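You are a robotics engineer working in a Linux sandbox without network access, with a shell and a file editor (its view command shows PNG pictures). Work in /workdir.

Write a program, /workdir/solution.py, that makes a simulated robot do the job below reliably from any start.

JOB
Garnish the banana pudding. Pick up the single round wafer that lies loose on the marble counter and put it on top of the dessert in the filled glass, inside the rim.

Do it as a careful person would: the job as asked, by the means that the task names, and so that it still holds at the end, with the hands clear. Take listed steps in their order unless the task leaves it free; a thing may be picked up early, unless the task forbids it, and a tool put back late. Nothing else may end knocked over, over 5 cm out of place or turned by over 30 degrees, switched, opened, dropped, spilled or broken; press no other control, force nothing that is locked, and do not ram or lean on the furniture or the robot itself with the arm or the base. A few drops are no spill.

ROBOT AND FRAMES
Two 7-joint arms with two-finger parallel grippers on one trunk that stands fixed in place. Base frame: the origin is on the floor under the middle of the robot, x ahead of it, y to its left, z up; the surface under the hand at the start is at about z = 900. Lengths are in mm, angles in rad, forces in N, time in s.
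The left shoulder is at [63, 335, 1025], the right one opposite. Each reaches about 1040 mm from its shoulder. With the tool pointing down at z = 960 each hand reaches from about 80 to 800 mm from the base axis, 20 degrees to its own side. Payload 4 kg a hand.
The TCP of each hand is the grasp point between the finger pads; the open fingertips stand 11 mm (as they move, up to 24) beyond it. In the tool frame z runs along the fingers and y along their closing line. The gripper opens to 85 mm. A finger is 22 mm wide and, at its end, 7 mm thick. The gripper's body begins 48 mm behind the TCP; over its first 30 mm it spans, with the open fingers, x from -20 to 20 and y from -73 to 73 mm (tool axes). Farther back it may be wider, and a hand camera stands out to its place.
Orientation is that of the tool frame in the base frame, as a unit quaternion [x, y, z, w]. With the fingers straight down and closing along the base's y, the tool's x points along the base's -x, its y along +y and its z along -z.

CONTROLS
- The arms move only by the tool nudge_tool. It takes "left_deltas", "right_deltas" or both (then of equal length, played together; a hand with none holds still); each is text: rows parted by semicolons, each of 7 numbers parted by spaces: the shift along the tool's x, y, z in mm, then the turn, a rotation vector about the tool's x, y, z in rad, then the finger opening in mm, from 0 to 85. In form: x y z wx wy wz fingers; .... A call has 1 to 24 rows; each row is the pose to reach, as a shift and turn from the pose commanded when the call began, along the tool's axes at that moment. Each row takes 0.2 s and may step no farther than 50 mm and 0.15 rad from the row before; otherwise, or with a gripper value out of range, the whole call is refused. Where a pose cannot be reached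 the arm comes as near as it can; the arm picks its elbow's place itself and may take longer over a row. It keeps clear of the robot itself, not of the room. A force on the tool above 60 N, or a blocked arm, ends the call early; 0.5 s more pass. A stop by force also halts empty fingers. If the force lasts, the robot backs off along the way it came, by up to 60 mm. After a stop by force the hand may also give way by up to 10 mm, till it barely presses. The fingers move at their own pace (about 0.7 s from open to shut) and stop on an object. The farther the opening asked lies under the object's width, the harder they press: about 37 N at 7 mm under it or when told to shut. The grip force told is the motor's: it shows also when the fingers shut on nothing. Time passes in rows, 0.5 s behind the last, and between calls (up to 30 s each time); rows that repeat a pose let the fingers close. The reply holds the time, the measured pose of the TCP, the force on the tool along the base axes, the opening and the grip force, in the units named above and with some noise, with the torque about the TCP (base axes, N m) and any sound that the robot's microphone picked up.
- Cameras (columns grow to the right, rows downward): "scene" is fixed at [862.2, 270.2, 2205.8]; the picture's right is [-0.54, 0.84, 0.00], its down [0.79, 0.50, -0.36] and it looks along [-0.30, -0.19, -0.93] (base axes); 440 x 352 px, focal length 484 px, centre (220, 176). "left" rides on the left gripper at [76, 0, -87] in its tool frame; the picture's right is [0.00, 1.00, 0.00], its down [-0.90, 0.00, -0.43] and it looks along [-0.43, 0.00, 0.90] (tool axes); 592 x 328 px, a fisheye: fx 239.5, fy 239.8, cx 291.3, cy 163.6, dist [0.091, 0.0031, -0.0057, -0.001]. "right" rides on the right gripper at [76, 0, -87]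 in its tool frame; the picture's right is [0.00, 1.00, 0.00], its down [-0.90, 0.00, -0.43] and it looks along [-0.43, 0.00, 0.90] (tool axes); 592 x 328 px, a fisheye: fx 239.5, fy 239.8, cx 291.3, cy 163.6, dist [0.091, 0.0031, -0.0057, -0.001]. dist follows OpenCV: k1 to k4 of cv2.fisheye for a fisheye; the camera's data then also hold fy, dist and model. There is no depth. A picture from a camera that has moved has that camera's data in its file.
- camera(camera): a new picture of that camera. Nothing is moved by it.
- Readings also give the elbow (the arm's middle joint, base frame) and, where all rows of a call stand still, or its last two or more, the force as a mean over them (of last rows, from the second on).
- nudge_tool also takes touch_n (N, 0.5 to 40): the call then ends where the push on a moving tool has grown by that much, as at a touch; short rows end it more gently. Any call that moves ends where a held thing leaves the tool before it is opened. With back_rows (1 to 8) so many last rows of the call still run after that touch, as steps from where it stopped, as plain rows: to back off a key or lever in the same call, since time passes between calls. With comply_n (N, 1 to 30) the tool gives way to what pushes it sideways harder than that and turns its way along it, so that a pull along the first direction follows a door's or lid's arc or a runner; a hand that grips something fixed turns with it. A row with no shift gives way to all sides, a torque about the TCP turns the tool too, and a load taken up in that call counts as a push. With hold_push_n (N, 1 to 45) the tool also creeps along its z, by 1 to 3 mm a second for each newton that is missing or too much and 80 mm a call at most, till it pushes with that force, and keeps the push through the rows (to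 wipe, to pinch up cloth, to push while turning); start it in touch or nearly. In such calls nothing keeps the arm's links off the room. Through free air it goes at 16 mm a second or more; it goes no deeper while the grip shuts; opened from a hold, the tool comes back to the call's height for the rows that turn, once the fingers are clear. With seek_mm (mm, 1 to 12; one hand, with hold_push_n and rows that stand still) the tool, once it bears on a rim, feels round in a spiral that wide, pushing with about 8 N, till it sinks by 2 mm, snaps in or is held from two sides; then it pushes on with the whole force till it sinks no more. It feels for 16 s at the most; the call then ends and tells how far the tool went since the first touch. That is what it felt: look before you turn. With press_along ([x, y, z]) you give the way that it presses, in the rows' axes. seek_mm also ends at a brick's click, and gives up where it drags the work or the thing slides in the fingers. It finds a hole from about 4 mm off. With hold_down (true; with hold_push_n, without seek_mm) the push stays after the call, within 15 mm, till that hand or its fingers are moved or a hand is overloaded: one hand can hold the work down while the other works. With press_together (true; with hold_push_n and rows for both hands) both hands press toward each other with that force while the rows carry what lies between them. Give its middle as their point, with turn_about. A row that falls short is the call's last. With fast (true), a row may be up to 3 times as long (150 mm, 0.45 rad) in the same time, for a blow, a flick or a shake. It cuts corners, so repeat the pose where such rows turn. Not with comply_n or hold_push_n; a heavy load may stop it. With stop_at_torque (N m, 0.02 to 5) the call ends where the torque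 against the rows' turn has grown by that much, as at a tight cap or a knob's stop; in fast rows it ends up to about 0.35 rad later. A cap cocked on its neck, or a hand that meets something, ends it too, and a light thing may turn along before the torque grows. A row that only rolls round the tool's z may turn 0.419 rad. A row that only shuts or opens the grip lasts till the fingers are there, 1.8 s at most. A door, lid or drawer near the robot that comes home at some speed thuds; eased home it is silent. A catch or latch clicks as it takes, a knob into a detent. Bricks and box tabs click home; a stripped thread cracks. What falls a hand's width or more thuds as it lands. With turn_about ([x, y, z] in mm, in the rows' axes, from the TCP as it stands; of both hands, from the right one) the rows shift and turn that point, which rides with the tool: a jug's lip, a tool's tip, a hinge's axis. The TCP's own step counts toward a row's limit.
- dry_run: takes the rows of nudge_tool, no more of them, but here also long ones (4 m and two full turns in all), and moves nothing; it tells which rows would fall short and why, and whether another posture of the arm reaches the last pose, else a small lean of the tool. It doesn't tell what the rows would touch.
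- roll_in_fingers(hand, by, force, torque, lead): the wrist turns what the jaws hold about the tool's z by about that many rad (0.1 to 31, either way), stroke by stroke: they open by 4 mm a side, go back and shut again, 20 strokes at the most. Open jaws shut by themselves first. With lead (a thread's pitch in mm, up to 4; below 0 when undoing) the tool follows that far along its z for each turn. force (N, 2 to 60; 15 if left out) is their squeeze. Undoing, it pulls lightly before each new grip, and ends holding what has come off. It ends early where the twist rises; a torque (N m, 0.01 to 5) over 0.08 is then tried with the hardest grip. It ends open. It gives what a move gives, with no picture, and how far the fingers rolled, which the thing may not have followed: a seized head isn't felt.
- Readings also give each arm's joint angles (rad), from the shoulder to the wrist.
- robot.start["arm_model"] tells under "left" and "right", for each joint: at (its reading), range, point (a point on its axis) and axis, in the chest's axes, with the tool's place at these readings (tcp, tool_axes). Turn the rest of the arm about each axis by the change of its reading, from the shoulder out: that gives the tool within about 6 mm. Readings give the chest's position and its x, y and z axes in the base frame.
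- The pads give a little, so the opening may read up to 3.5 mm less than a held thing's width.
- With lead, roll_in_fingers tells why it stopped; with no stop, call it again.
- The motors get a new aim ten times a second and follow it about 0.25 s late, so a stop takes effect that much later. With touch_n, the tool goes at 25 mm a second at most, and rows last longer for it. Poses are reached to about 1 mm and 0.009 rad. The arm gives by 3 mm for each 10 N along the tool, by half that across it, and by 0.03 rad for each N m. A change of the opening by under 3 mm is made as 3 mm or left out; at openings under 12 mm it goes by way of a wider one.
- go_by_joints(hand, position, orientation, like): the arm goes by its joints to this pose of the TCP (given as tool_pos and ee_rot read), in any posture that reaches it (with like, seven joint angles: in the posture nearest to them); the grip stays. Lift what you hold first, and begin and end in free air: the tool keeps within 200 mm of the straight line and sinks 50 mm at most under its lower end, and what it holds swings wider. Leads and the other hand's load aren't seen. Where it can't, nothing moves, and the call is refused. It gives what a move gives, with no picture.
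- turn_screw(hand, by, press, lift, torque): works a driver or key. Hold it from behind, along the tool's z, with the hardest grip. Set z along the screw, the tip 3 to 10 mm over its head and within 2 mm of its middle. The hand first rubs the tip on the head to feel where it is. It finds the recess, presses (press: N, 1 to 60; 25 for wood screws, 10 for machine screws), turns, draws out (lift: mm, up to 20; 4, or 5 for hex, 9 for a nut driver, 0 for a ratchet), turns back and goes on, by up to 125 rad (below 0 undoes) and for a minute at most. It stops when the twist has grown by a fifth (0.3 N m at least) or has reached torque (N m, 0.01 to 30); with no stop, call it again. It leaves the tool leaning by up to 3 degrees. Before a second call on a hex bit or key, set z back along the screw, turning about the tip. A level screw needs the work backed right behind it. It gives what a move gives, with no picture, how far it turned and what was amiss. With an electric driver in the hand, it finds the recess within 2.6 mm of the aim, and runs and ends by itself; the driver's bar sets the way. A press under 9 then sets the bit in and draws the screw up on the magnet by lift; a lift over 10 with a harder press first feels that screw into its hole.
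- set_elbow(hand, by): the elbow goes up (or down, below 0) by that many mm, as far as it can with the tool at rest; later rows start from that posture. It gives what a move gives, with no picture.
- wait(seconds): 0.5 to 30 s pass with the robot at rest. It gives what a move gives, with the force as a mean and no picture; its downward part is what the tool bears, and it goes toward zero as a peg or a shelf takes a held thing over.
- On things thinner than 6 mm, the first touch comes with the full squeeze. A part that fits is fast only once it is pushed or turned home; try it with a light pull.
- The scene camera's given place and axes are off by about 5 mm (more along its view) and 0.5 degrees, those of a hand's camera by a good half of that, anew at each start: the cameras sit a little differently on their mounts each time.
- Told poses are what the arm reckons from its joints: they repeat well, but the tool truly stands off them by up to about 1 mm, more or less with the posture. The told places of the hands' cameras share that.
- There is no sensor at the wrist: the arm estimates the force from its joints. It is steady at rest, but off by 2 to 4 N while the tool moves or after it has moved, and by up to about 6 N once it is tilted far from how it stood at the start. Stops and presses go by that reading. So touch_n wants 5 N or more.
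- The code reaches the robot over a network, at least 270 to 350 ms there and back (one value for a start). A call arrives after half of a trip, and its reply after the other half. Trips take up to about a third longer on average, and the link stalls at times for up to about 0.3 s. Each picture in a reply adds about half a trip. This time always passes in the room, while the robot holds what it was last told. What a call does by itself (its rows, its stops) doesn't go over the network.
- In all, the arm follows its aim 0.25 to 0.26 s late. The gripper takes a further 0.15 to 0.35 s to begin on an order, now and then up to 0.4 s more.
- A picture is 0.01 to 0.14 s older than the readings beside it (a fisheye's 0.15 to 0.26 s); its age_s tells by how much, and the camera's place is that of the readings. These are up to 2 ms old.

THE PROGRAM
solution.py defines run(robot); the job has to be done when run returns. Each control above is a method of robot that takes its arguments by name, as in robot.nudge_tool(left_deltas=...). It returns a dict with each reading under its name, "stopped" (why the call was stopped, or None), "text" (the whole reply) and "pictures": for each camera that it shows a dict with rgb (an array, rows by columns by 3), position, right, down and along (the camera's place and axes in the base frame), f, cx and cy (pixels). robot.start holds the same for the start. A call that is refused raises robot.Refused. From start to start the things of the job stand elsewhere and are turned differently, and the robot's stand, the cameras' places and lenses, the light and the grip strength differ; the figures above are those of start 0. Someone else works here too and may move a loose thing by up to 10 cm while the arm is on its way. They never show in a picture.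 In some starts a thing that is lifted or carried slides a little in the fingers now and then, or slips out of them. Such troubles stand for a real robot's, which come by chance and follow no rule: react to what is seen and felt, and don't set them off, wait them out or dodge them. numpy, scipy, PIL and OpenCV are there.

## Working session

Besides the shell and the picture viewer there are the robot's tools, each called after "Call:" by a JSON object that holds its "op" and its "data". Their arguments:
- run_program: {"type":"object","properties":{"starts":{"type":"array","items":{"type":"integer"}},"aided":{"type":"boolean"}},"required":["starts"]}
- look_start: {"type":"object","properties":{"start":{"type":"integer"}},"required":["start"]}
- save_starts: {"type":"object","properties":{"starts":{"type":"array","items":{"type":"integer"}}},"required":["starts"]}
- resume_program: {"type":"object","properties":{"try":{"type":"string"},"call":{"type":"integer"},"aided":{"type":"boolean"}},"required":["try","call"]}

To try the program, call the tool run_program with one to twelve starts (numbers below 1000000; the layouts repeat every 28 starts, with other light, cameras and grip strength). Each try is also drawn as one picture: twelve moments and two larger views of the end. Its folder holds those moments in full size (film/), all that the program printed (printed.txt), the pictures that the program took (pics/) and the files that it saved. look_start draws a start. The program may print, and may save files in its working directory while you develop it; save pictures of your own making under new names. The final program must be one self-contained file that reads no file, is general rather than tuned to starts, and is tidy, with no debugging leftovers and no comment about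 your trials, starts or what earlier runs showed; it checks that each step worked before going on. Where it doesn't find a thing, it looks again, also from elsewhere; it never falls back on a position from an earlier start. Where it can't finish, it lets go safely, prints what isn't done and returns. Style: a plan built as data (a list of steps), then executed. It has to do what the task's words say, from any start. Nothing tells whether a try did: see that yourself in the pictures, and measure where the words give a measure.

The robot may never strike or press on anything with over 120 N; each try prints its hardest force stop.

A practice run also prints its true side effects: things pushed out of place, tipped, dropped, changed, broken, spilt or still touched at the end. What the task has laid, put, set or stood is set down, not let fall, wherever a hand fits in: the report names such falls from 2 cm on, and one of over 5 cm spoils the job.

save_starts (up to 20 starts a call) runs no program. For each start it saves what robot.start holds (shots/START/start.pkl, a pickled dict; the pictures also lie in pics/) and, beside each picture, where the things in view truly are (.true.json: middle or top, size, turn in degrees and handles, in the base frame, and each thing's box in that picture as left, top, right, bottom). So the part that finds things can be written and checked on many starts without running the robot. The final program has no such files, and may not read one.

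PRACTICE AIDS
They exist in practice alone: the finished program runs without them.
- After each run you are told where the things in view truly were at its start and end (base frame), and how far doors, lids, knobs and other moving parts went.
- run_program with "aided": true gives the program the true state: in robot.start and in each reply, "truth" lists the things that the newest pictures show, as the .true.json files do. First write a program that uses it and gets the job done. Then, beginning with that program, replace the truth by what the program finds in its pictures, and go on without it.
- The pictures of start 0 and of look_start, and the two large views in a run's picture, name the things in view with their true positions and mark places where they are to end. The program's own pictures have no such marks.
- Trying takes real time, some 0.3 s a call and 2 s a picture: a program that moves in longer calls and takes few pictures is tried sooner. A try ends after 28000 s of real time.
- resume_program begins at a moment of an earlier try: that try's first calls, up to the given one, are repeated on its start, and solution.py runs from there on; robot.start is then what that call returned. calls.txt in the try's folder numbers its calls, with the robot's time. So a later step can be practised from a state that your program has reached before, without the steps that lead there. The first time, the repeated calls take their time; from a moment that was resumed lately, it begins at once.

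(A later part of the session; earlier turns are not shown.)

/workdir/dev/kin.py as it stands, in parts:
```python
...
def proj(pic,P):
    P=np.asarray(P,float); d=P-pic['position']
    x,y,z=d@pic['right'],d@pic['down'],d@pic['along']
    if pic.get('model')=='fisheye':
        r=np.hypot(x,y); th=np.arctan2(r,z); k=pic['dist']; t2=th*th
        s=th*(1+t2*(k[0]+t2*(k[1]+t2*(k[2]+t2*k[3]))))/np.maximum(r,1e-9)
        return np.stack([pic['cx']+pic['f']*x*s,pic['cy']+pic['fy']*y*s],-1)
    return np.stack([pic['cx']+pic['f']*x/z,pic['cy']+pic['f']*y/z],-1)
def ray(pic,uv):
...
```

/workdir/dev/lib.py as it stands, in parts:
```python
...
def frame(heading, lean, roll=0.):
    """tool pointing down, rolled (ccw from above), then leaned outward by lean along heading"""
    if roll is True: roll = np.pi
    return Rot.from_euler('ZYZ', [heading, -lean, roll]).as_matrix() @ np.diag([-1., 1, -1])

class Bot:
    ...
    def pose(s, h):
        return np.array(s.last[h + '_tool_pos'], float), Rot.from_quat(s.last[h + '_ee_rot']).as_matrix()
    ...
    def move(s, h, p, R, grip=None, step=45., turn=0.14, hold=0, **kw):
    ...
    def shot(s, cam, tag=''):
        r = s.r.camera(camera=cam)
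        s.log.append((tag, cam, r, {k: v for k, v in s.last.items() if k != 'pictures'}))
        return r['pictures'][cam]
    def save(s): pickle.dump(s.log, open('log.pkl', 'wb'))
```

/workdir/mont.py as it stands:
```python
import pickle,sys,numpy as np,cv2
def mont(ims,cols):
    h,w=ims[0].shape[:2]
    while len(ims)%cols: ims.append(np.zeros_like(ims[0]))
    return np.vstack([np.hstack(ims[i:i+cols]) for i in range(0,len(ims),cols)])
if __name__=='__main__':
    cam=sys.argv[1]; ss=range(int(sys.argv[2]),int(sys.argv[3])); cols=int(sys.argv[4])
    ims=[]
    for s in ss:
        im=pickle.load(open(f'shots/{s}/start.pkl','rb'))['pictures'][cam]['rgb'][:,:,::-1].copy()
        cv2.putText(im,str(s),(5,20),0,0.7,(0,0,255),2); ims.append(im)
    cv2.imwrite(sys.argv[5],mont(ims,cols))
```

Call:
{"op": "run_program", "data": {"starts": [0], "aided": true}}

```text
start 0: the program ran to its end; ended at 34 s after 24 calls; force stops 0; side effects: none; picture: runs/004_start0/film.png
truly, at the start (base frame, mm): vanilla wafer middle [432.0, 143.0, 904.0], turned -116.0 degrees; glass of banana pudding middle [765.0, 23.0, 980.0], turned -92.0 degrees; banana slice middle [685.0, -148.0, 937.0], turned 74.0 degrees; banana slice middle [697.0, -119.0, 934.0], turned -38.0 degrees; vanilla wafer middle [743.0, 9.0, 1007.0], turned -62.0 degrees
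truly, at the end (base frame, mm): vanilla wafer middle [432.0, 143.0, 904.0], turned -116.0 degrees; glass of banana pudding middle [765.0, 23.0, 980.0], turned -92.0 degrees; vanilla wafer middle [763.0, 39.0, 1009.0], turned -114.0 degrees; vanilla wafer middle [767.0, 10.0, 1005.0], turned -92.0 degrees; vanilla wafer middle [743.0, 9.0, 1007.0], turned -62.0 degrees; vanilla wafer middle [776.0, 41.0, 999.0], turned 62.0 degrees; vanilla wafer middle [738.0, 35.0, 1003.0], turned -102.0 degrees; can cap middle [891.0, 76.0, 1108.0], turned -58.0 degrees; whipped cream can middle [891.0, 76.0, 1004.0], turned -58.0 degrees; banana slice middle [780.0, -54.0, 940.0], turned -10.0 degrees; banana slice middle [751.0, -59.0, 936.0], turned 159.0 degrees; banana slice middle [776.0, -84.0, 932.0], turned 74.0 degrees; steel pudding bowl middle [914.0, -39.0, 966.0], turned -92.0 degrees; banana slice middle [807.0, -113.0, 941.0], turned 100.0 degrees; banana slice middle [798.0, -114.0, 941.0], turned 98.0 degrees; banana slice middle [788.0, -116.0, 940.0], turned -81.0 degrees
right move [ 430 -100 1100] err [-8.2  1.1 14. ] 0.184 stop None F [-1.7, 1.4, -0.6] w 29.1 0.1 q [-0.09, 0.96, -1.97, 1.29, 1.01, 2.05, 3.06] t 3.5
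left move [ 430  100 1230] err [-0.1 -0.5  0.4] 0.004 stop None F [1.0, 0.7, -0.1] w 85.2 0.1 q [0.62, 0.35, 0.13, 0.83, -0.05, 1.97, 1.05] t 7.1
left move [ 430   60 1190] err [-0.4  0.6  0.1] 0.003 stop None F [-0.4, 0.3, 0.6] w 85.2 0.1 q [0.18, 0.14, 0.13, 1.62, -0.94, 1.42, 1.69] t 9.3
left move [ 430   80 1230] err [0.4 0.2 0.4] 0.007 stop None F [0.3, -1.8, 0.0] w 85.2 0.0 q [0.66, 0.38, 0.13, 0.78, -0.05, 1.98, 1.02] t 12.1
right move [ 330 -220 1230] err [-0.3 -0.1 -0.2] 0.005 stop None F [-0.8, 0.0, 0.4] w 29.1 0.0 q [-0.7, 0.51, -1.99, 1.27, 0.53, 2.04, 2.55] t 14.3
left move [ 550  120 1200] err [0.9 0.  0.1] 0.005 stop None F [0.5, -0.9, 0.6] w 85.2 0.1 q [0.6, 0.33, 0.34, 1.01, -0.14, 1.52, 0.1] t 17.0
left move [ 655.3   71.7 1180. ] err [-1.2 -1.2 -0.4] 0.007 stop None F [1.4, -0.1, 1.9] w 85.2 0.1 q [0.62, 0.39, 0.35, 1.13, -0.22, 1.04, 0.15] t 18.6
left move [ 710.2   47.4 1130. ] err [ 0.4 -0.2  0. ] 0.006 stop None F [-0.1, 0.1, 0.6] w 85.2 0.1 q [0.57, 0.56, 0.34, 1.02, -0.26, 1.0, 0.15] t 20.6
left move [ 748.8   84.9 1100. ] err [-0.3 -0.   0.4] 0.007 stop None F [0.9, -0.2, 1.7] w 85.2 0.1 q [0.45, 0.62, 0.29, 1.01, -0.31, 0.95, 0.26] t 22.6
left move [ 708.1   -6.4 1100. ] err [ 0.6 -0.7  0.3] 0.004 stop None F [1.7, 1.1, 0.7] w 85.2 0.0 q [0.65, 0.62, 0.34, 1.0, -0.23, 0.95, 0.05] t 24.8
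left move [ 673.6   63.6 1070. ] err [-0.6  0.3  0.5] 0.002 stop None F [1.7, 1.0, 1.1] w 85.2 0.1 q [0.59, 0.39, 0.27, 1.61, -0.35, 0.37, 0.31] t 26.9
left move [ 737.6   35.2 1090. ] err [ 0.7 -0.4 -1.1] 0.006 stop None F [1.2, 0.8, 2.4] w 85.2 0.0 q [0.51, 0.64, 0.22, 1.0, -0.21, 0.92, 0.13] t 29.3
left move [ 765.   23. 1075.] err [-0.9  0.2  0. ] 0.004 stop None F [0.8, 0.1, 0.6] w 85.2 0.0 q [0.5, 0.73, 0.23, 0.88, -0.22, 0.95, 0.11] t 31.0
left move [ 783.3   14.9 1085. ] err [ 0.1 -0.1  0.9] 0.006 stop None F [-0.3, 1.0, 1.5] w 85.2 0.0 q [0.51, 0.69, 0.22, 1.01, -0.22, 0.71, 0.14] t 33.0
```

```bash
cd /workdir; cat > show.py <<'E'
import pickle,sys,cv2,numpy as np
from mont import mont
log=pickle.load(open(sys.argv[1]+'/log.pkl','rb'))
sel=[int(a) for a in sys.argv[4].split(',')] if len(sys.argv)>4 else range(len(log))
ims=[]
for i in sel:
    l=log[i]; im=l[2]['pictures'][l[1]]['rgb'][:,:,::-1]
    im=cv2.resize(im,(592,328)) if l[1]=='scene' else im
    im=cv2.resize(im,None,fx=float(sys.argv[2]),fy=float(sys.argv[2]),interpolation=cv2.INTER_CUBIC)
    cv2.putText(im,f'{i} {l[0]}',(5,20),0,0.7,(0,0,255),2); ims.append(im)
cv2.imwrite('v/a.png',mont(ims,int(sys.argv[3])))
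E
python3 show.py runs/004_start0 1 3 0,1,2,3,4,5,6,7,8; python3 -c "
import pickle
log=pickle.load(open('runs/004_start0/log.pkl','rb'))
for t in log[7][2]['truth']:
    if 'slice' not in t['name']: print(t)
print(log[7][2]['taken'], log[7][2]['text'])"
```

```text
{'name': 'vanilla wafer', 'centre': [432.0, 143.0, 904.0], 'size': [29.0, 28.0, 8.0], 'yaw': -116.0, 'tilt': 0, 'foot_top_z': [900.0, 908.0]}
{'name': 'glass of banana pudding', 'centre': [765.0, 23.0, 980.0], 'size': [89.0, 89.0, 120.0], 'yaw': -92.0, 'tilt': 0, 'foot_top_z': [920.0, 1040.0]}
{'name': 'vanilla wafer', 'centre': [763.0, 39.0, 1009.0], 'size': [29.0, 28.0, 8.0], 'yaw': -114.0, 'tilt': 153, 'foot_top_z': [997.0, 1020.0]}
{'name': 'vanilla wafer', 'centre': [767.0, 10.0, 1005.0], 'size': [28.0, 29.0, 8.0], 'yaw': -92.0, 'tilt': 0, 'foot_top_z': [1001.0, 1009.0]}
{'name': 'vanilla wafer', 'centre': [743.0, 9.0, 1007.0], 'size': [29.0, 28.0, 8.0], 'yaw': -62.0, 'tilt': 118, 'foot_top_z': [990.0, 1023.0]}
{'name': 'vanilla wafer', 'centre': [738.0, 35.0, 1003.0], 'size': [29.0, 28.0, 8.0], 'yaw': -102.0, 'tilt': 63, 'foot_top_z': [985.0, 1022.0]}
{'name': 'vanilla wafer', 'centre': [776.0, 41.0, 999.0], 'size': [29.0, 28.0, 8.0], 'yaw': 62.0, 'tilt': 155, 'foot_top_z': [988.0, 1010.0]}
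{'name': 'can cap', 'centre': [891.0, 76.0, 1108.0], 'size': [36.0, 35.0, 39.0], 'yaw': -58.0, 'tilt': 0, 'foot_top_z': [1088.0, 1127.0]}
{'name': 'whipped cream can', 'centre': [891.0, 76.0, 1004.0], 'size': [66.0, 66.0, 168.0], 'yaw': -58.0, 'tilt': 0, 'foot_top_z': [920.0, 1087.0]}
 taken
```

View /workdir/v/a.png

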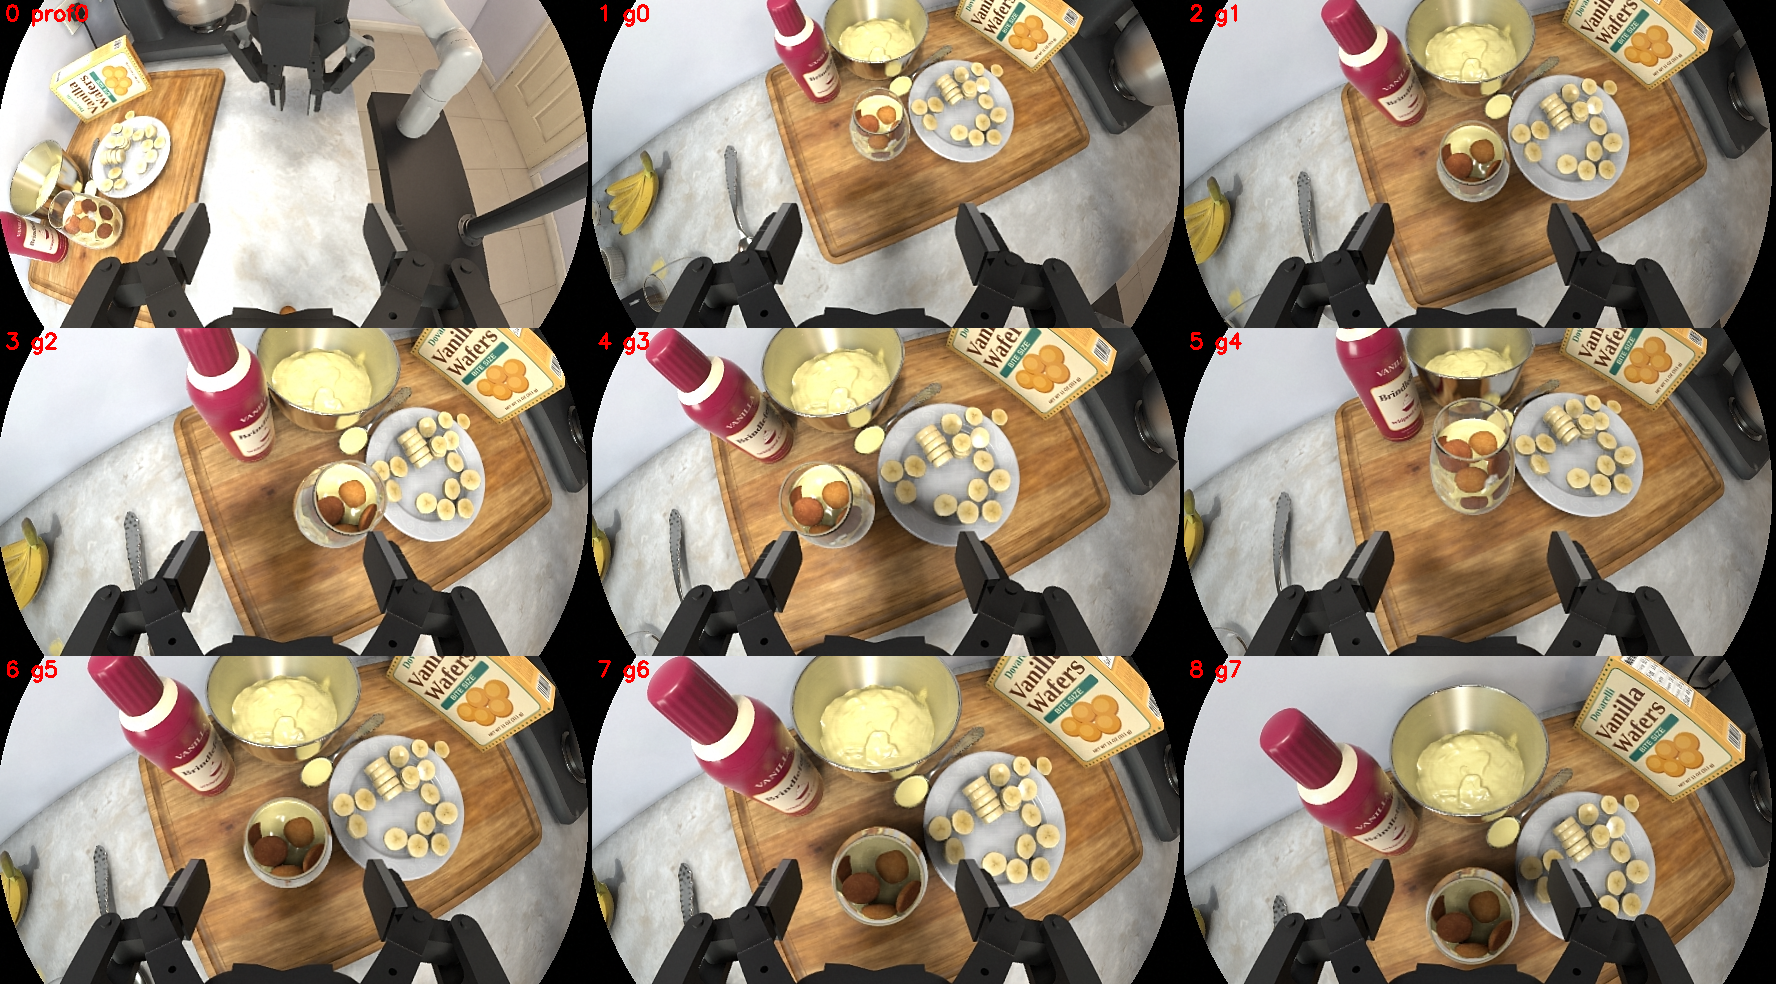

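```bash
cd /workdir; cat > t2.py <<'E'
import sys; sys.path.insert(0,'dev')
from kin import *; import cv2
from mont import mont
log=pickle.load(open('runs/004_start0/log.pkl','rb'))
P=[l[2]['pictures'][l[1]] for l in log]
def plane(pic,c,ex,ey,half,res):
    a=np.arange(-half,half,res); X,Y=np.meshgrid(a,a)
    uv=proj(pic,np.array(c)+X[...,None]*np.array(ex)+Y[...,None]*np.array(ey)).astype('f4')
    return cv2.remap(pic['rgb'][:,:,::-1],uv[...,0],uv[...,1],cv2.INTER_CUBIC)
ims=[]
for p in P[1:9]:
    im=plane(p,[765,23,1040],[0,-1,0],[-1,0,0],50,0.25)
    for a in np.arange(0,6.28,0.3927):
        cv2.circle(im,(int(200+120*np.cos(a)),int(200+120*np.sin(a))),1,(255,0,0),-1)
    ims.append(im)
cv2.imwrite('v/a.png',mont(ims,4))
st=log[0][3]; p=np.array(st['right_tool_pos']); R=Rot.from_quat(st['right_ee_rot']).as_matrix()
print(R,(P[0]['position']-p)@R)
im=plane(P[0],p,R[:,1],R[:,2],60,0.15)
im=(255*(im/255.)**0.6).astype('u1')
for k in range(-50,60,10):
    x=int(400+k/0.15); cv2.line(im,(x,0),(x,800),(0,200,0),1); cv2.line(im,(0,x),(800,x),(0,200,0),1)
cv2.imwrite('v/b.png',im)
E
python3 t2.py
```

```text
[[-0.18310031 -0.98309371 -0.00101832]
 [-0.98308571  0.18309431  0.00435536]
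 [-0.00409528  0.00179856 -0.99999   ]] [-180.2028839    24.3999964  -188.82002227]
```

View /workdir/v/a.png

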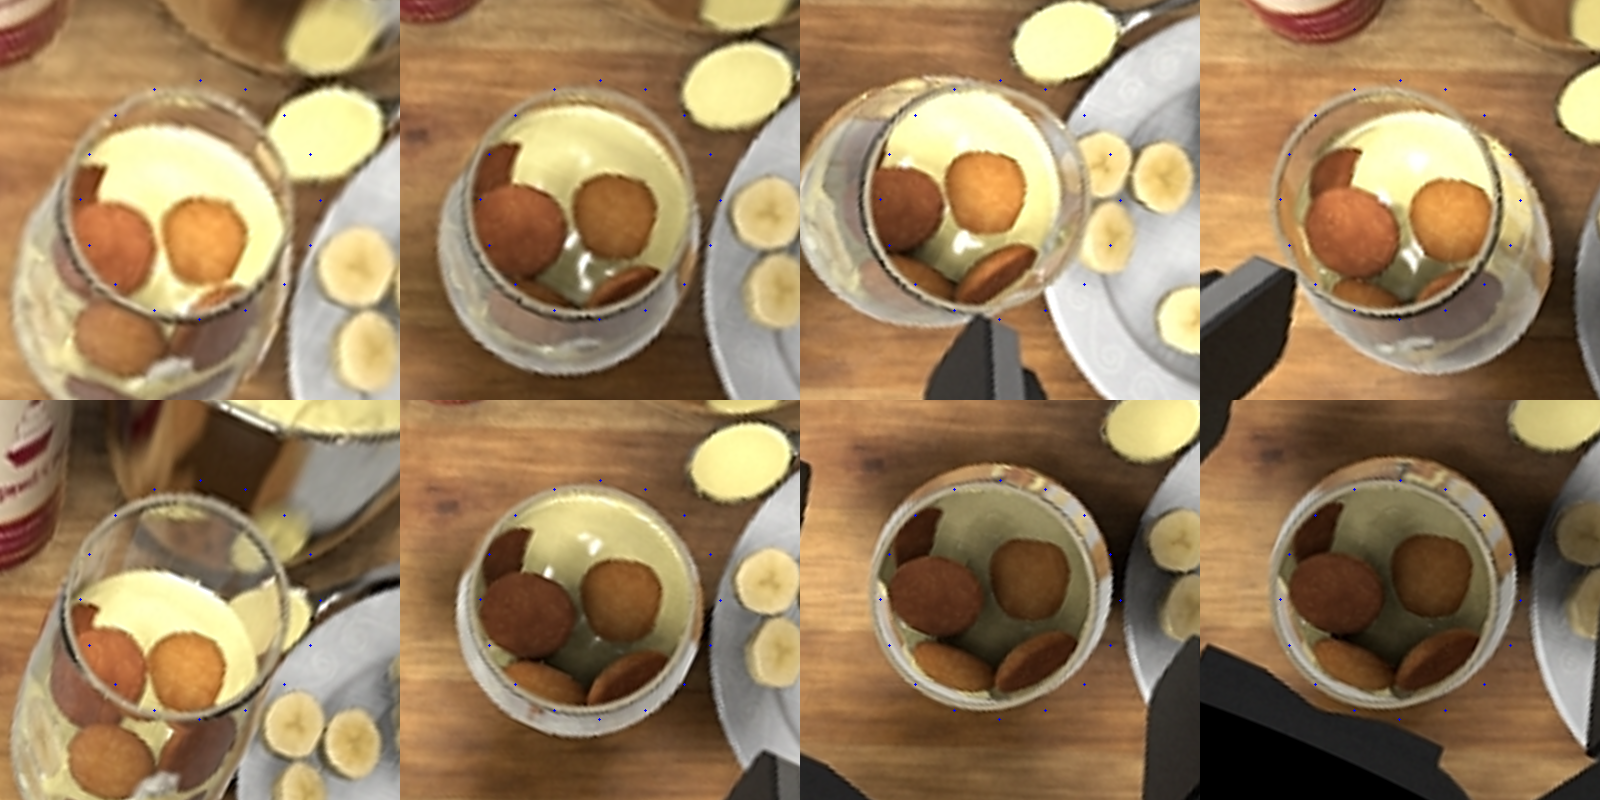

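View /workdir/v/b.png

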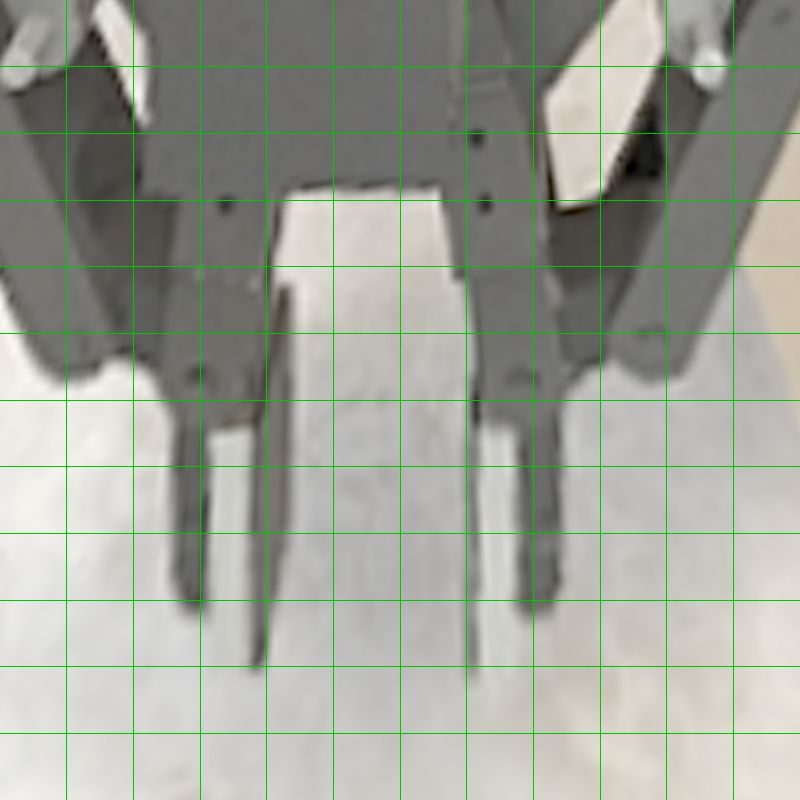

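```bash
cd /workdir; cat > t3.py <<'E'
import sys; sys.path.insert(0,'dev')
from kin import *
st=pickle.load(open('shots/0/start.pkl','rb'))
for c,uv in (('right',(200,57)),('right',(400,55)),('left',(290,72))):
    p=st['pictures'][c]; d=ray(p,uv); print(p['position']+d*(900-p['position'][2])/d[2])
st=pickle.load(open('shots/1/start.pkl','rb'))
for c,uv in (('right',(300,127)),):
    p=st['pictures'][c]; d=ray(p,uv); print(p['position']+d*(900-p['position'][2])/d[2])
E
python3 t3.py
cat > dev/e3.py <<'E'
def run(robot):
    b = Bot(robot)
    h='left'
    R=frame(0,0,np.pi/2)
    b.move(h,[430,200,1000],R,grip=29)
    for g in (29, 38, 50, 9):
        b.move(h,[430,200,935],R,grip=g,hold=3)
        b.move(h,[430,200,900],R,step=2,touch_n=6)
        b.last=robot.wait(seconds=0.5); print('TIP',g,b.last['left_tool_pos'],b.last['left_contact_force'],b.last['left_grip_width'])
    b.move(h,[430,200,960],R,grip=29)
    b.move(h,[330,200,960],R)
    for d in (3,5,7,9,12,15,20,25,30,35):
        b.move(h,[338,200,923-d],R)
        b.move(h,[380,200,923-d],R,step=2,touch_n=6)
        b.last=robot.wait(seconds=0.5); print('SIDE',d,b.last['left_tool_pos'],b.last['left_contact_force'],b.last['left_grip_width'])
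        b.move(h,[338,200,923-d],R)
    b.move(h,[338,200,1050],R)
    b.move(h,[450,100,1100],frame(0,0,np.pi/2))
    b.move('right',[420,-100,1200],frame(0,0,-np.pi/2))
    b.move('right',[450,-10,1030],frame(np.pi/2,1.25,-np.pi))
    b.shot('right','prof')
    b.save()
E
cat dev/lib.py dev/e3.py > solution.py
```

```text
[ 284.77191989 -246.449566    900.        ]
[278.84760353  97.08768145 900.        ]
[282.71690569 179.08896674 900.        ]
[ 377.16323893 -165.74271332  900.        ]
```

```bash
cd /workdir; python3 - <<'E'
s=open('dev/e3.py').read()
s=s.replace('(3,5,7,9,12,15,20,25,30,35)','(2,4,6,8,10,13,16,20,25,30)').replace('[430,200,','[470,150,')
s=s.replace("b.move('right',[450,-10,1030],frame(np.pi/2,1.25,-np.pi))","b.move('right',[450,-60,1040],frame(np.pi/2,1.0,-np.pi))\n    b.move('right',[450,-20,1010],frame(np.pi/2,1.45,-np.pi))\n    b.move('right',[450,50,1010],frame(np.pi/2,1.45,-np.pi))")
open('dev/e3.py','w').write(s)
E
cat dev/lib.py dev/e3.py > solution.py
```

```text
(no output)
```

Call:
{"op": "run_program", "data": {"starts": [1], "aided": true}}

```text
start 1: the program ran to its end; ended at 106 s after 62 calls; force stops 0; side effects: none; picture: runs/005_start1/film.png
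truly, at the start (base frame, mm): vanilla wafer middle [426.0, -108.0, 904.0], turned -12.0 degrees; glass of banana pudding middle [865.0, -77.0, 980.0], turned -92.0 degrees
truly, at the end (base frame, mm): vanilla wafer middle [426.0, -108.0, 904.0], turned -12.0 degrees; glass of banana pudding middle [865.0, -77.0, 980.0], turned -92.0 degrees; stemless glass middle [770.0, 340.0, 960.0], turned -92.0 degrees; vanilla wafer middle [863.0, -61.0, 1009.0], turned -114.0 degrees; vanilla wafer middle [867.0, -90.0, 1005.0], turned -92.0 degrees; serving spoon middle [856.0, 201.0, 913.0], turned -6.0 degrees; banana slice middle [797.0, -219.0, 934.0], turned -38.0 degrees
truly, parts that move: kitchen scale tare button slides from 0 (shut) to 2 (open) mm: -0 at the start, -0 to -0 on the way, -0 at the end; top utensil unit drawer slides from 0 (shut) to 475 (open) mm: 0 at the start, 0 to 0 on the way, 0 at the end; second utensil unit drawer slides from 0 (shut) to 475 (open) mm: 0 at the start, 0 to 0 on the way, 0 at the end; left dish cupboard door turns from 0 (shut) to 108 (open) degrees: 0 at the start, 0 to 0 on the way, 0 at the end
he row's line, as far along as the tool got F [-2.5, 0.5, -0.8] w 28.9 0.1 q [0.44, 0.23, 0.03, 2.12, -0.01, 0.79, 1.17] t 78.8
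SIDE 20 [351.6, 200.5, 902.8] [-2.9, 0.5, -1.3] 28.9
left move [338 200 903] err [0.6 0.1 0. ] 0.009 stop None F [1.0, -0.5, -1.1] w 28.9 0.1 q [0.44, 0.21, 0.02, 2.16, -0.02, 0.78, 1.16] t 81.2
left move [338 200 898] err [-0.3 -1.1 -0.3] 0.007 stop None F [-0.4, 1.7, -0.6] w 28.9 0.1 q [0.46, 0.22, 0.02, 2.17, 0.0, 0.75, 1.13] t 82.2
left move [380 200 898] err [-28.3   0.6   0.2] 0.003 stop stopped in row 10 (left hand): the force on the tool changed by as much as was asked; the commanded pose now lies on the row's line, as far along as the tool got F [-2.6, -0.4, -0.9] w 28.9 0.0 q [0.44, 0.24, 0.02, 2.13, -0.01, 0.77, 1.17] t 85.0
SIDE 25 [351.7, 200.6, 898.2] [-2.6, -0.2, -1.0] 28.9
left move [338 200 898] err [-0.1 -0.9 -0.5] 0.003 stop None F [1.1, -0.2, -0.9] w 28.9 0.0 q [0.45, 0.22, 0.02, 2.16, -0.0, 0.76, 1.14] t 87.4
left move [338 200 893] err [0.  0.7 0.5] 0.005 stop None F [-0.3, -0.2, -0.3] w 28.9 0.0 q [0.44, 0.22, 0.02, 2.18, -0.01, 0.74, 1.15] t 88.4
left move [380 200 893] err [-28.6   0.3   0.7] 0.005 stop stopped in row 10 (left hand): the force on the tool changed by as much as was asked; the commanded pose now lies on the row's line, as far along as the tool got F [-1.0, -0.2, 0.4] w 28.9 0.1 q [0.43, 0.25, 0.02, 2.14, -0.01, 0.75, 1.16] t 91.3
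SIDE 30 [351.4, 200.3, 893.7] [-1.1, 0.0, 0.1] 28.9
left move [338 200 893] err [-0.1 -0.2 -0.8] 0.004 stop None F [0.2, 0.2, -1.9] w 28.9 0.0 q [0.44, 0.23, 0.01, 2.18, -0.0, 0.73, 1.14] t 93.7
left move [ 338  200 1050] err [1.5 0.4 0.8] 0.001 stop None F [-0.2, -0.7, -1.3] w 28.9 0.0 q [0.43, 0.01, 0.0, 1.83, 0.0, 1.3, 1.14] t 95.3
left move [ 450  100 1100] err [ 0.2 -1.1 -1.8] 0.004 stop None F [-0.8, 0.3, -0.9] w 28.9 0.0 q [0.51, 0.34, -0.04, 1.27, 0.01, 1.53, 1.03] t 97.1
right move [ 420 -100 1200] err [-0.1  0.  -0.3] 0.002 stop None F [0.3, -0.1, -0.2] w 85.1 0.1 q [0.62, 0.3, 0.09, 1.01, -0.03, 1.84, 1.03] t 100.3
right move [ 450  -60 1040] err [0.4 0.  1.1] 0.003 stop None F [-2.1, -1.0, -0.5] w 85.1 0.1 q [-0.05, 0.38, -0.1, 1.91, -1.11, 1.16, 2.18] t 102.7
right move [ 450  -20 1010] err [0.3 0.1 0.1] 0.007 stop None F [-2.9, -3.1, 0.1] w 85.1 0.1 q [-0.16, 0.74, -0.24, 2.05, -1.48, 1.31, 2.78] t 104.3
right move [ 450   50 1010] err [-0.6 -0.1 -0.5] 0.007 stop None F [-2.2, -2.4, 0.3] w 85.1 0.1 q [-0.03, 0.76, -0.3, 2.02, -1.63, 1.2, 2.78] t 105.5
```

```bash
cd /workdir; grep -E 'TIP|SIDE' runs/005_start1/printed.txt; grep stopped runs/005_start1/printed.txt | cut -c1-80; cat > t2.py <<'E'
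import sys; sys.path.insert(0,'dev')
from kin import *; import cv2
log=pickle.load(open('runs/005_start1/log.pkl','rb'))
P=[l[2]['pictures'][l[1]] for l in log]
def plane(pic,c,ex,ey,half,res):
    a=np.arange(-half,half,res); X,Y=np.meshgrid(a,a)
    uv=proj(pic,np.array(c)+X[...,None]*np.array(ex)+Y[...,None]*np.array(ey)).astype('f4')
    return cv2.remap(pic['rgb'][:,:,::-1],uv[...,0],uv[...,1],cv2.INTER_CUBIC)
st=log[0][3]; p=np.array(st['left_tool_pos']); R=Rot.from_quat(st['left_ee_rot']).as_matrix()
print((P[0]['position']-p)@R)
im=plane(P[0],p+R[:,0]*10,R[:,1],R[:,2],48,0.15)
im=(255*(im/255.)**0.6).astype('u1')
for k in range(-40,50,10):
    x=int(320+k/0.15); cv2.line(im,(x,0),(x,800),(0,200,0),1); cv2.line(im,(0,x),(800,x),(0,200,0),1)
cv2.imwrite('v/b.png',im)
E
python3 t2.py
```

```text
TIP 29 [470.3, 150.4, 924.0] [-0.5, -0.1, 0.3] 28.9
TIP 38 [469.8, 150.2, 923.1] [0.1, -0.4, 0.2] 38.0
TIP 50 [470.0, 149.5, 921.1] [0.1, -1.3, -0.2] 50.0
TIP 9 [470.0, 150.2, 924.5] [0.3, 0.0, 0.2] 10.1
SIDE 2 [362.4, 200.2, 920.7] [-2.9, -0.4, -1.6] 29.3
SIDE 4 [363.8, 200.1, 918.7] [-2.1, -0.6, -2.7] 29.3
SIDE 6 [354.8, 200.0, 917.5] [-3.2, 0.3, -1.3] 28.9
SIDE 8 [353.1, 199.7, 914.8] [-1.0, -1.4, -2.2] 28.9
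SIDE 10 [352.0, 200.0, 913.2] [-2.3, 0.3, 0.2] 28.9
SIDE 13 [351.7, 200.7, 910.0] [-2.6, 0.4, -0.8] 28.9
SIDE 16 [351.8, 200.3, 906.9] [-2.9, -1.3, -0.8] 28.9
SIDE 20 [351.6, 200.5, 902.8] [-2.9, 0.5, -1.3] 28.9
SIDE 25 [351.7, 200.6, 898.2] [-2.6, -0.2, -1.0] 28.9
SIDE 30 [351.4, 200.3, 893.7] [-1.1, 0.0, 0.1] 28.9
left move [470 150 900] err [ 0.3  0.5 24. ] 0.008 stop stopped in row 9 (left h
left move [470 150 900] err [-0.2  0.2 23.1] 0.007 stop stopped in row 8 (left h
left move [470 150 900] err [-0.2 -0.4 21.1] 0.005 stop stopped in row 10 (left 
left move [470 150 900] err [-0.1  0.2 24.5] 0.008 stop stopped in row 7 (left h
left move [380 200 921] err [-17.    0.   -0.3] 0.01 stop stopped in row 16 (lef
left move [380 200 919] err [-16.1   0.   -0.6] 0.007 stop stopped in row 17 (le
left move [380 200 917] err [-25.6  -0.3   0.4] 0.004 stop stopped in row 11 (le
left move [380 200 915] err [-27.2  -0.7  -0.3] 0.004 stop stopped in row 10 (le
left move [380 200 913] err [-28.1   0.1   0.1] 0.005 stop stopped in row 10 (le
left move [380 200 910] err [-28.3   0.8   0. ] 0.005 stop stopped in row 10 (le
left move [380 200 907] err [-28.3   0.3  -0.1] 0.005 stop stopped in row 10 (le
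left move [380 200 903] err [-28.4   0.5  -0.2] 0.005 stop stopped in row 11 (le
left move [380 200 898] err [-28.3   0.6   0.2] 0.003 stop stopped in row 10 (le
left move [380 200 893] err [-28.6   0.3   0.7] 0.005 stop stopped in row 10 (le
[126.10968048   0.29031952   3.24410274]
```

View /workdir/v/b.png

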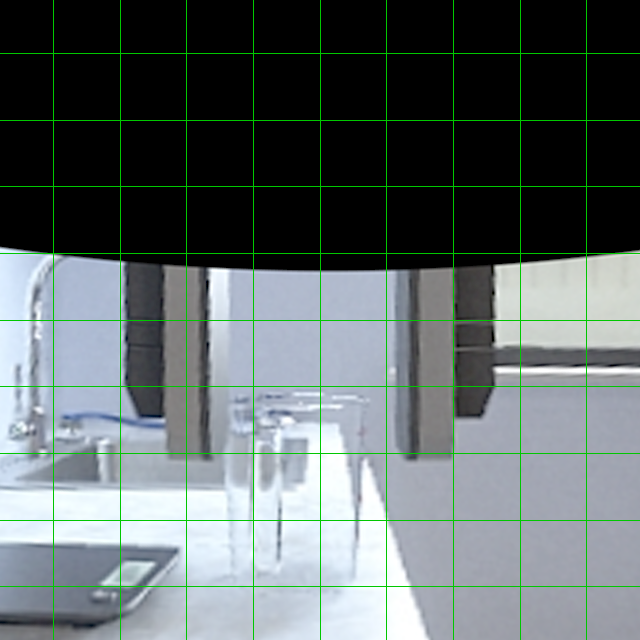

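```bash
cd /workdir; cat > dev/e4.py <<'E'
def run(robot):
    b = Bot(robot)
    th = robot.start['truth']
    g = np.array([t for t in th if 'glass of' in t['name']][0]['centre'])
    w = np.array([t for t in th if 'wafer' in t['name'] and t['centre'][2] < 920][0]['centre'])
    h = 'left'; sh = np.array([63, 335.])
    hd = np.arctan2(*(g[:2] - sh)[::-1])
    b.move(h, [w[0], w[1], 1100], frame(hd, 0, np.pi/2))
    R = frame(hd, 0, np.pi)
    b.move(h, [w[0], w[1], 1000], R, grip=45, hold=1)
    b.shot(h, 'above')
    b.move(h, [w[0], w[1], 935], R, hold=1)
    b.move(h, [w[0], w[1], 925], R, hold=1)
    b.shot(h, 'at')
    for gw in (32, 27):
        b.move(h, [w[0], w[1], 925], R, grip=gw, hold=3)
    b.shot(h, 'held')
    b.move(h, [w[0], w[1], 960], R, step=15)
    b.shot(h, 'lifted')
    u = np.array([np.cos(hd), np.sin(hd), 0])
    R = frame(hd, 0.45, np.pi)
    rim = np.array([g[0], g[1], 1040.])
    tip = lambda P: P - R[:, 2] * 24
    b.move(h, tip(rim - 120 * u + [0, 0, 40]), R, step=25)
    b.move(h, tip(rim + [0, 0, 25]), R, step=25, hold=1)
    b.shot(h, 'over')
    b.move(h, tip(rim + [0, 0, 10]), R, step=5, hold=1)
    b.move(h, tip(rim + [0, 0, 0]), R, step=2, touch_n=6)
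    b.shot(h, 'in')
    b.move(h, b.pose(h)[0], R, grip=33, hold=3)
    b.shot(h, 'open')
    b.move(h, tip(rim + [0, 0, 40] - 40 * u), R, step=15)
    b.move(h, tip(rim + [0, 0, 70] - 60 * u), frame(hd, .6, np.pi), grip=85, hold=2)
    b.shot(h, 'after')
    print([t for t in b.log[-1][2]['truth'] if 'wafer' in t['name']])
    b.save()
E
cat dev/lib.py dev/e4.py > solution.py
```

```text
(no output)
```

Call:
{"op": "run_program", "data": {"starts": [0], "aided": true}}

```text
start 0: the program ran to its end; ended at 32 s after 22 calls; force stops 0; side effects: none; picture: runs/006_start0/film.png
truly, at the start (base frame, mm): vanilla wafer middle [432.0, 143.0, 904.0], turned -116.0 degrees; glass of banana pudding middle [765.0, 23.0, 980.0], turned -92.0 degrees; banana slice middle [685.0, -148.0, 937.0], turned 74.0 degrees; banana slice middle [697.0, -119.0, 934.0], turned -38.0 degrees; vanilla wafer middle [743.0, 9.0, 1007.0], turned -62.0 degrees
truly, at the end (base frame, mm): vanilla wafer middle [432.0, 142.0, 904.0], turned -117.0 degrees; glass of banana pudding middle [765.0, 23.0, 980.0], turned -92.0 degrees; vanilla wafer middle [739.0, 34.0, 1013.0], turned -105.0 degrees; vanilla wafer middle [763.0, 39.0, 1009.0], turned -113.0 degrees; vanilla wafer middle [743.0, 9.0, 1007.0], turned -62.0 degrees; vanilla wafer middle [767.0, 10.0, 1005.0], turned -92.0 degrees; vanilla wafer middle [776.0, 41.0, 999.0], turned 62.0 degrees; can cap middle [891.0, 76.0, 1108.0], turned -58.0 degrees; banana slice middle [751.0, -59.0, 936.0], turned 159.0 degrees; whipped cream can middle [891.0, 76.0, 1004.0], turned -58.0 degrees; banana slice middle [780.0, -54.0, 940.0], turned -10.0 degrees; banana slice middle [717.0, -98.0, 931.0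], turned -120.0 degrees; banana slice middle [776.0, -84.0, 932.0], turned 74.0 degrees; banana slice middle [697.0, -119.0, 934.0], turned -38.0 degrees; banana slice middle [768.0, -118.0, 939.0], turned 99.0 degrees; banana slice middle [778.0, -116.0, 940.0], turned -81.0 degrees
truly, parts that move: top utensil unit drawer slides from 0 (shut) to 475 (open) mm: 0 at the start, 0 to 0 on the way, 0 at the end
t move [432. 143. 925.] err [ 0.8 -0.5  0.2] 0.003 stop None F [0.3, -1.0, 1.6] w 45.3 0.1 q [0.69, 0.39, 0.32, 1.8, -0.15, 0.98, 0.1] t 9.4
left move [432. 143. 925.] err [-0.5  0.1  0.1] 0.005 stop None F [2.2, -0.5, 1.8] w 32.4 0.1 q [0.7, 0.39, 0.32, 1.81, -0.14, 0.96, 0.09] t 11.6
left move [432. 143. 925.] err [-0.3 -0.2  0.1] 0.009 stop None F [1.6, -0.6, 1.8] w 27.3 0.6 q [0.69, 0.39, 0.31, 1.81, -0.15, 0.96, 0.11] t 13.2
left move [432. 143. 960.] err [ 0.9  0.  -0.2] 0.002 stop None F [-0.2, -1.1, 0.1] w 27.3 0.0 q [0.7, 0.35, 0.32, 1.74, -0.12, 1.08, 0.08] t 15.2
left move [ 645.8   76.  1101.6] err [-0.7 -0.6 -1. ] 0.011 stop None F [0.9, 0.9, 0.3] w 27.3 0.0 q [0.6, 0.48, 0.33, 1.17, -0.2, 1.08, 0.14] t 18.8
left move [ 755.5   27.2 1086.6] err [ 0.2 -0.1  1. ] 0.006 stop None F [0.0, 0.4, 0.8] w 27.3 0.1 q [0.48, 0.84, 0.3, 0.54, -0.27, 1.32, 0.09] t 20.8
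left move [ 755.5   27.2 1071.6] err [-0.3  0.1  0.6] 0.008 stop None F [0.5, -0.4, 1.5] w 27.3 0.0 q [0.49, 0.84, 0.3, 0.6, -0.26, 1.27, 0.11] t 23.2
left move [ 755.5   27.2 1061.6] err [ 0.1  0.5 -0.2] 0.004 stop None F [0.2, -0.1, 2.0] w 27.3 0.0 q [0.5, 0.83, 0.3, 0.65, -0.26, 1.23, 0.1] t 25.2
left move [ 755.6   27.7 1061.4] err [0.2 0.2 0.1] 0.007 stop None F [1.4, 0.3, 1.5] w 33.3 0.1 q [0.49, 0.84, 0.3, 0.64, -0.27, 1.24, 0.1] t 27.4
left move [ 718.9   43.5 1101.6] err [-0.3 -0.4 -0.4] 0.005 stop None F [1.4, -0.1, 0.4] w 33.3 0.1 q [0.53, 0.7, 0.34, 0.77, -0.27, 1.24, 0.13] t 29.6
left move [ 700.6   51.6 1131.6] err [ 0.3 -0.8  0.3] 0.005 stop None F [0.6, 0.4, 1.0] w 85.2 0.1 q [0.59, 0.53, 0.34, 1.06, -0.25, 0.98, 0.15] t 31.7
[{'name': 'vanilla wafer', 'centre': [432.0, 142.0, 904.0], 'size': [29.0, 28.0, 8.0], 'yaw': -117.0, 'tilt': 0, 'foot_top_z': [900.0, 908.0]}, {'name': 'vanilla wafer', 'centre': [739.0, 34.0, 1013.0], 'size': [29.0, 28.0, 8.0], 'yaw': -105.0, 'tilt': 70, 'foot_top_z': [995.0, 1031.0]}, {'name': 'vanilla wafer', 'centre': [763.0, 39.0, 1009.0], 'size': [29.0, 28.0, 8.0], 'yaw': -113.0, 'tilt': 153, 'foot_top_z': [997.0, 1020.0]}, {'name': 'vanilla wafer', 'centre': [743.0, 9.0, 1007.0], 'size': [29.0, 28.0, 8.0], 'yaw': -62.0, 'tilt': 118, 'foot_top_z': [990.0, 1023.0]}, {'name': 'vanilla wafer', 'centre': [767.0, 10.0, 1005.0], 'size': [28.0, 29.0, 8.0], 'yaw': -92.0, 'tilt': 0, 'foot_top_z': [1001.0, 1009.0]}, {'name': 'vanilla wafer', 'centre': [776.0, 41.0, 999.0], 'size': [29.0, 28.0, 8.0], 'yaw': 62.0, 'tilt': 155, 'foot_top_z': [988.0, 1010.0]}]
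```

```bash
cd /workdir; python3 show.py runs/006_start0 0.75 4; python3 -c "
import pickle
log=pickle.load(open('runs/006_start0/log.pkl','rb'))
for l in log: print(l[0],[(t['centre'],t['tilt']) for t in l[2]['truth'] if 'wafer' in t['name']])"
```

```text
above [([432.0, 143.0, 904.0], 0), ([743.0, 9.0, 1007.0], 118), ([763.0, 39.0, 1009.0], 153), ([767.0, 10.0, 1005.0], 0)]
at [([432.0, 143.0, 904.0], 0), ([743.0, 9.0, 1007.0], 118), ([763.0, 39.0, 1009.0], 153), ([767.0, 10.0, 1005.0], 0)]
held [([432.0, 142.0, 904.0], 0), ([743.0, 9.0, 1007.0], 118), ([763.0, 39.0, 1009.0], 153), ([767.0, 10.0, 1005.0], 0)]
lifted [([432.0, 142.0, 904.0], 0), ([743.0, 9.0, 1007.0], 118), ([763.0, 39.0, 1009.0], 153), ([767.0, 10.0, 1005.0], 0)]
over [([432.0, 142.0, 904.0], 0), ([763.0, 39.0, 1009.0], 153), ([743.0, 9.0, 1007.0], 118), ([767.0, 10.0, 1005.0], 0), ([738.0, 35.0, 1003.0], 63), ([776.0, 41.0, 999.0], 155)]
in [([432.0, 142.0, 904.0], 0), ([763.0, 39.0, 1009.0], 153), ([743.0, 9.0, 1007.0], 118), ([767.0, 10.0, 1005.0], 0), ([738.0, 35.0, 1003.0], 63), ([776.0, 41.0, 999.0], 155)]
open [([432.0, 142.0, 904.0], 0), ([763.0, 39.0, 1009.0], 153), ([743.0, 9.0, 1007.0], 118), ([767.0, 10.0, 1005.0], 0), ([738.0, 35.0, 1003.0], 64), ([776.0, 41.0, 999.0], 155)]
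after [([432.0, 142.0, 904.0], 0), ([739.0, 34.0, 1013.0], 70), ([763.0, 39.0, 1009.0], 153), ([743.0, 9.0, 1007.0], 118), ([767.0, 10.0, 1005.0], 0), ([776.0, 41.0, 999.0], 155)]
```

View /workdir/v/a.png

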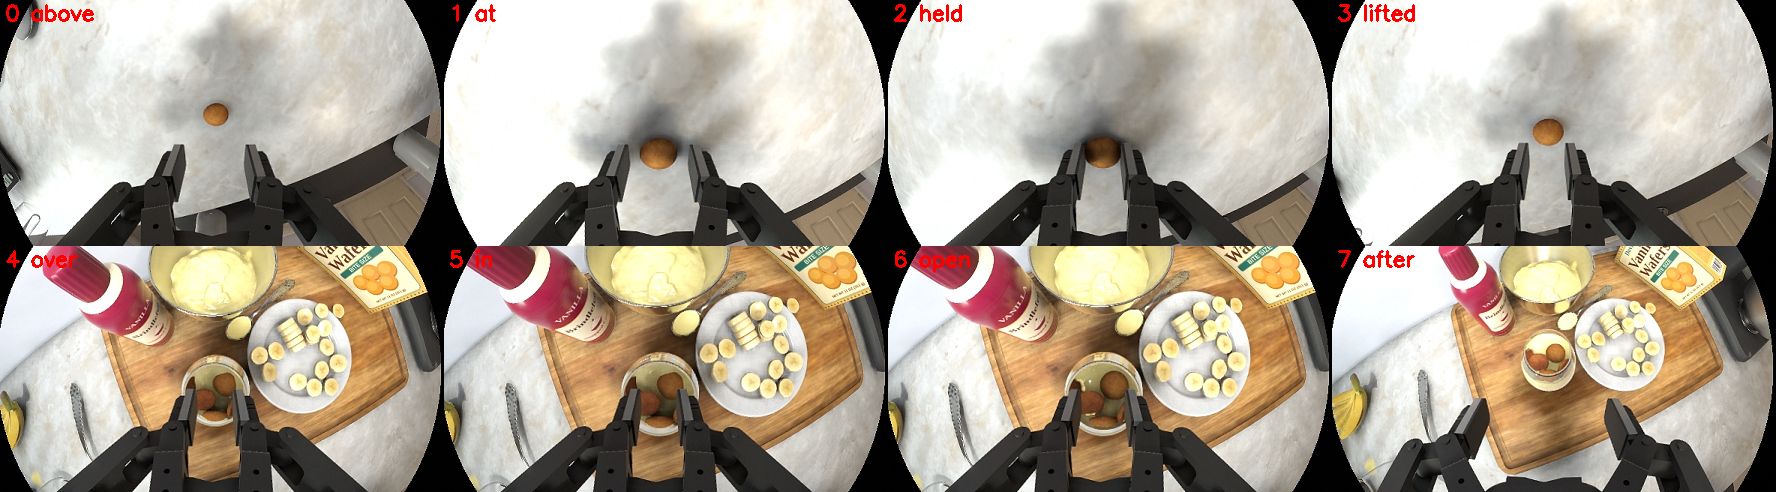

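```bash
cd /workdir; python3 - <<'E'
s=open('dev/e4.py').read()
s=s.replace('for gw in (32, 27):','for gw in (32, 28, 24.5):').replace('grip=33, hold=3','grip=29, hold=3')
s=s.replace("    b.save()","    for l in b.log: print(l[0],[(t['centre'],t['tilt']) for t in l[2]['truth'] if 'wafer' in t['name']])\n    b.save()").replace("    print([t for t in b.log[-1][2]['truth'] if 'wafer' in t['name']])\n","")
open('dev/e4.py','w').write(s)
E
cat dev/lib.py dev/e4.py > solution.py
```

```text
(no output)
```

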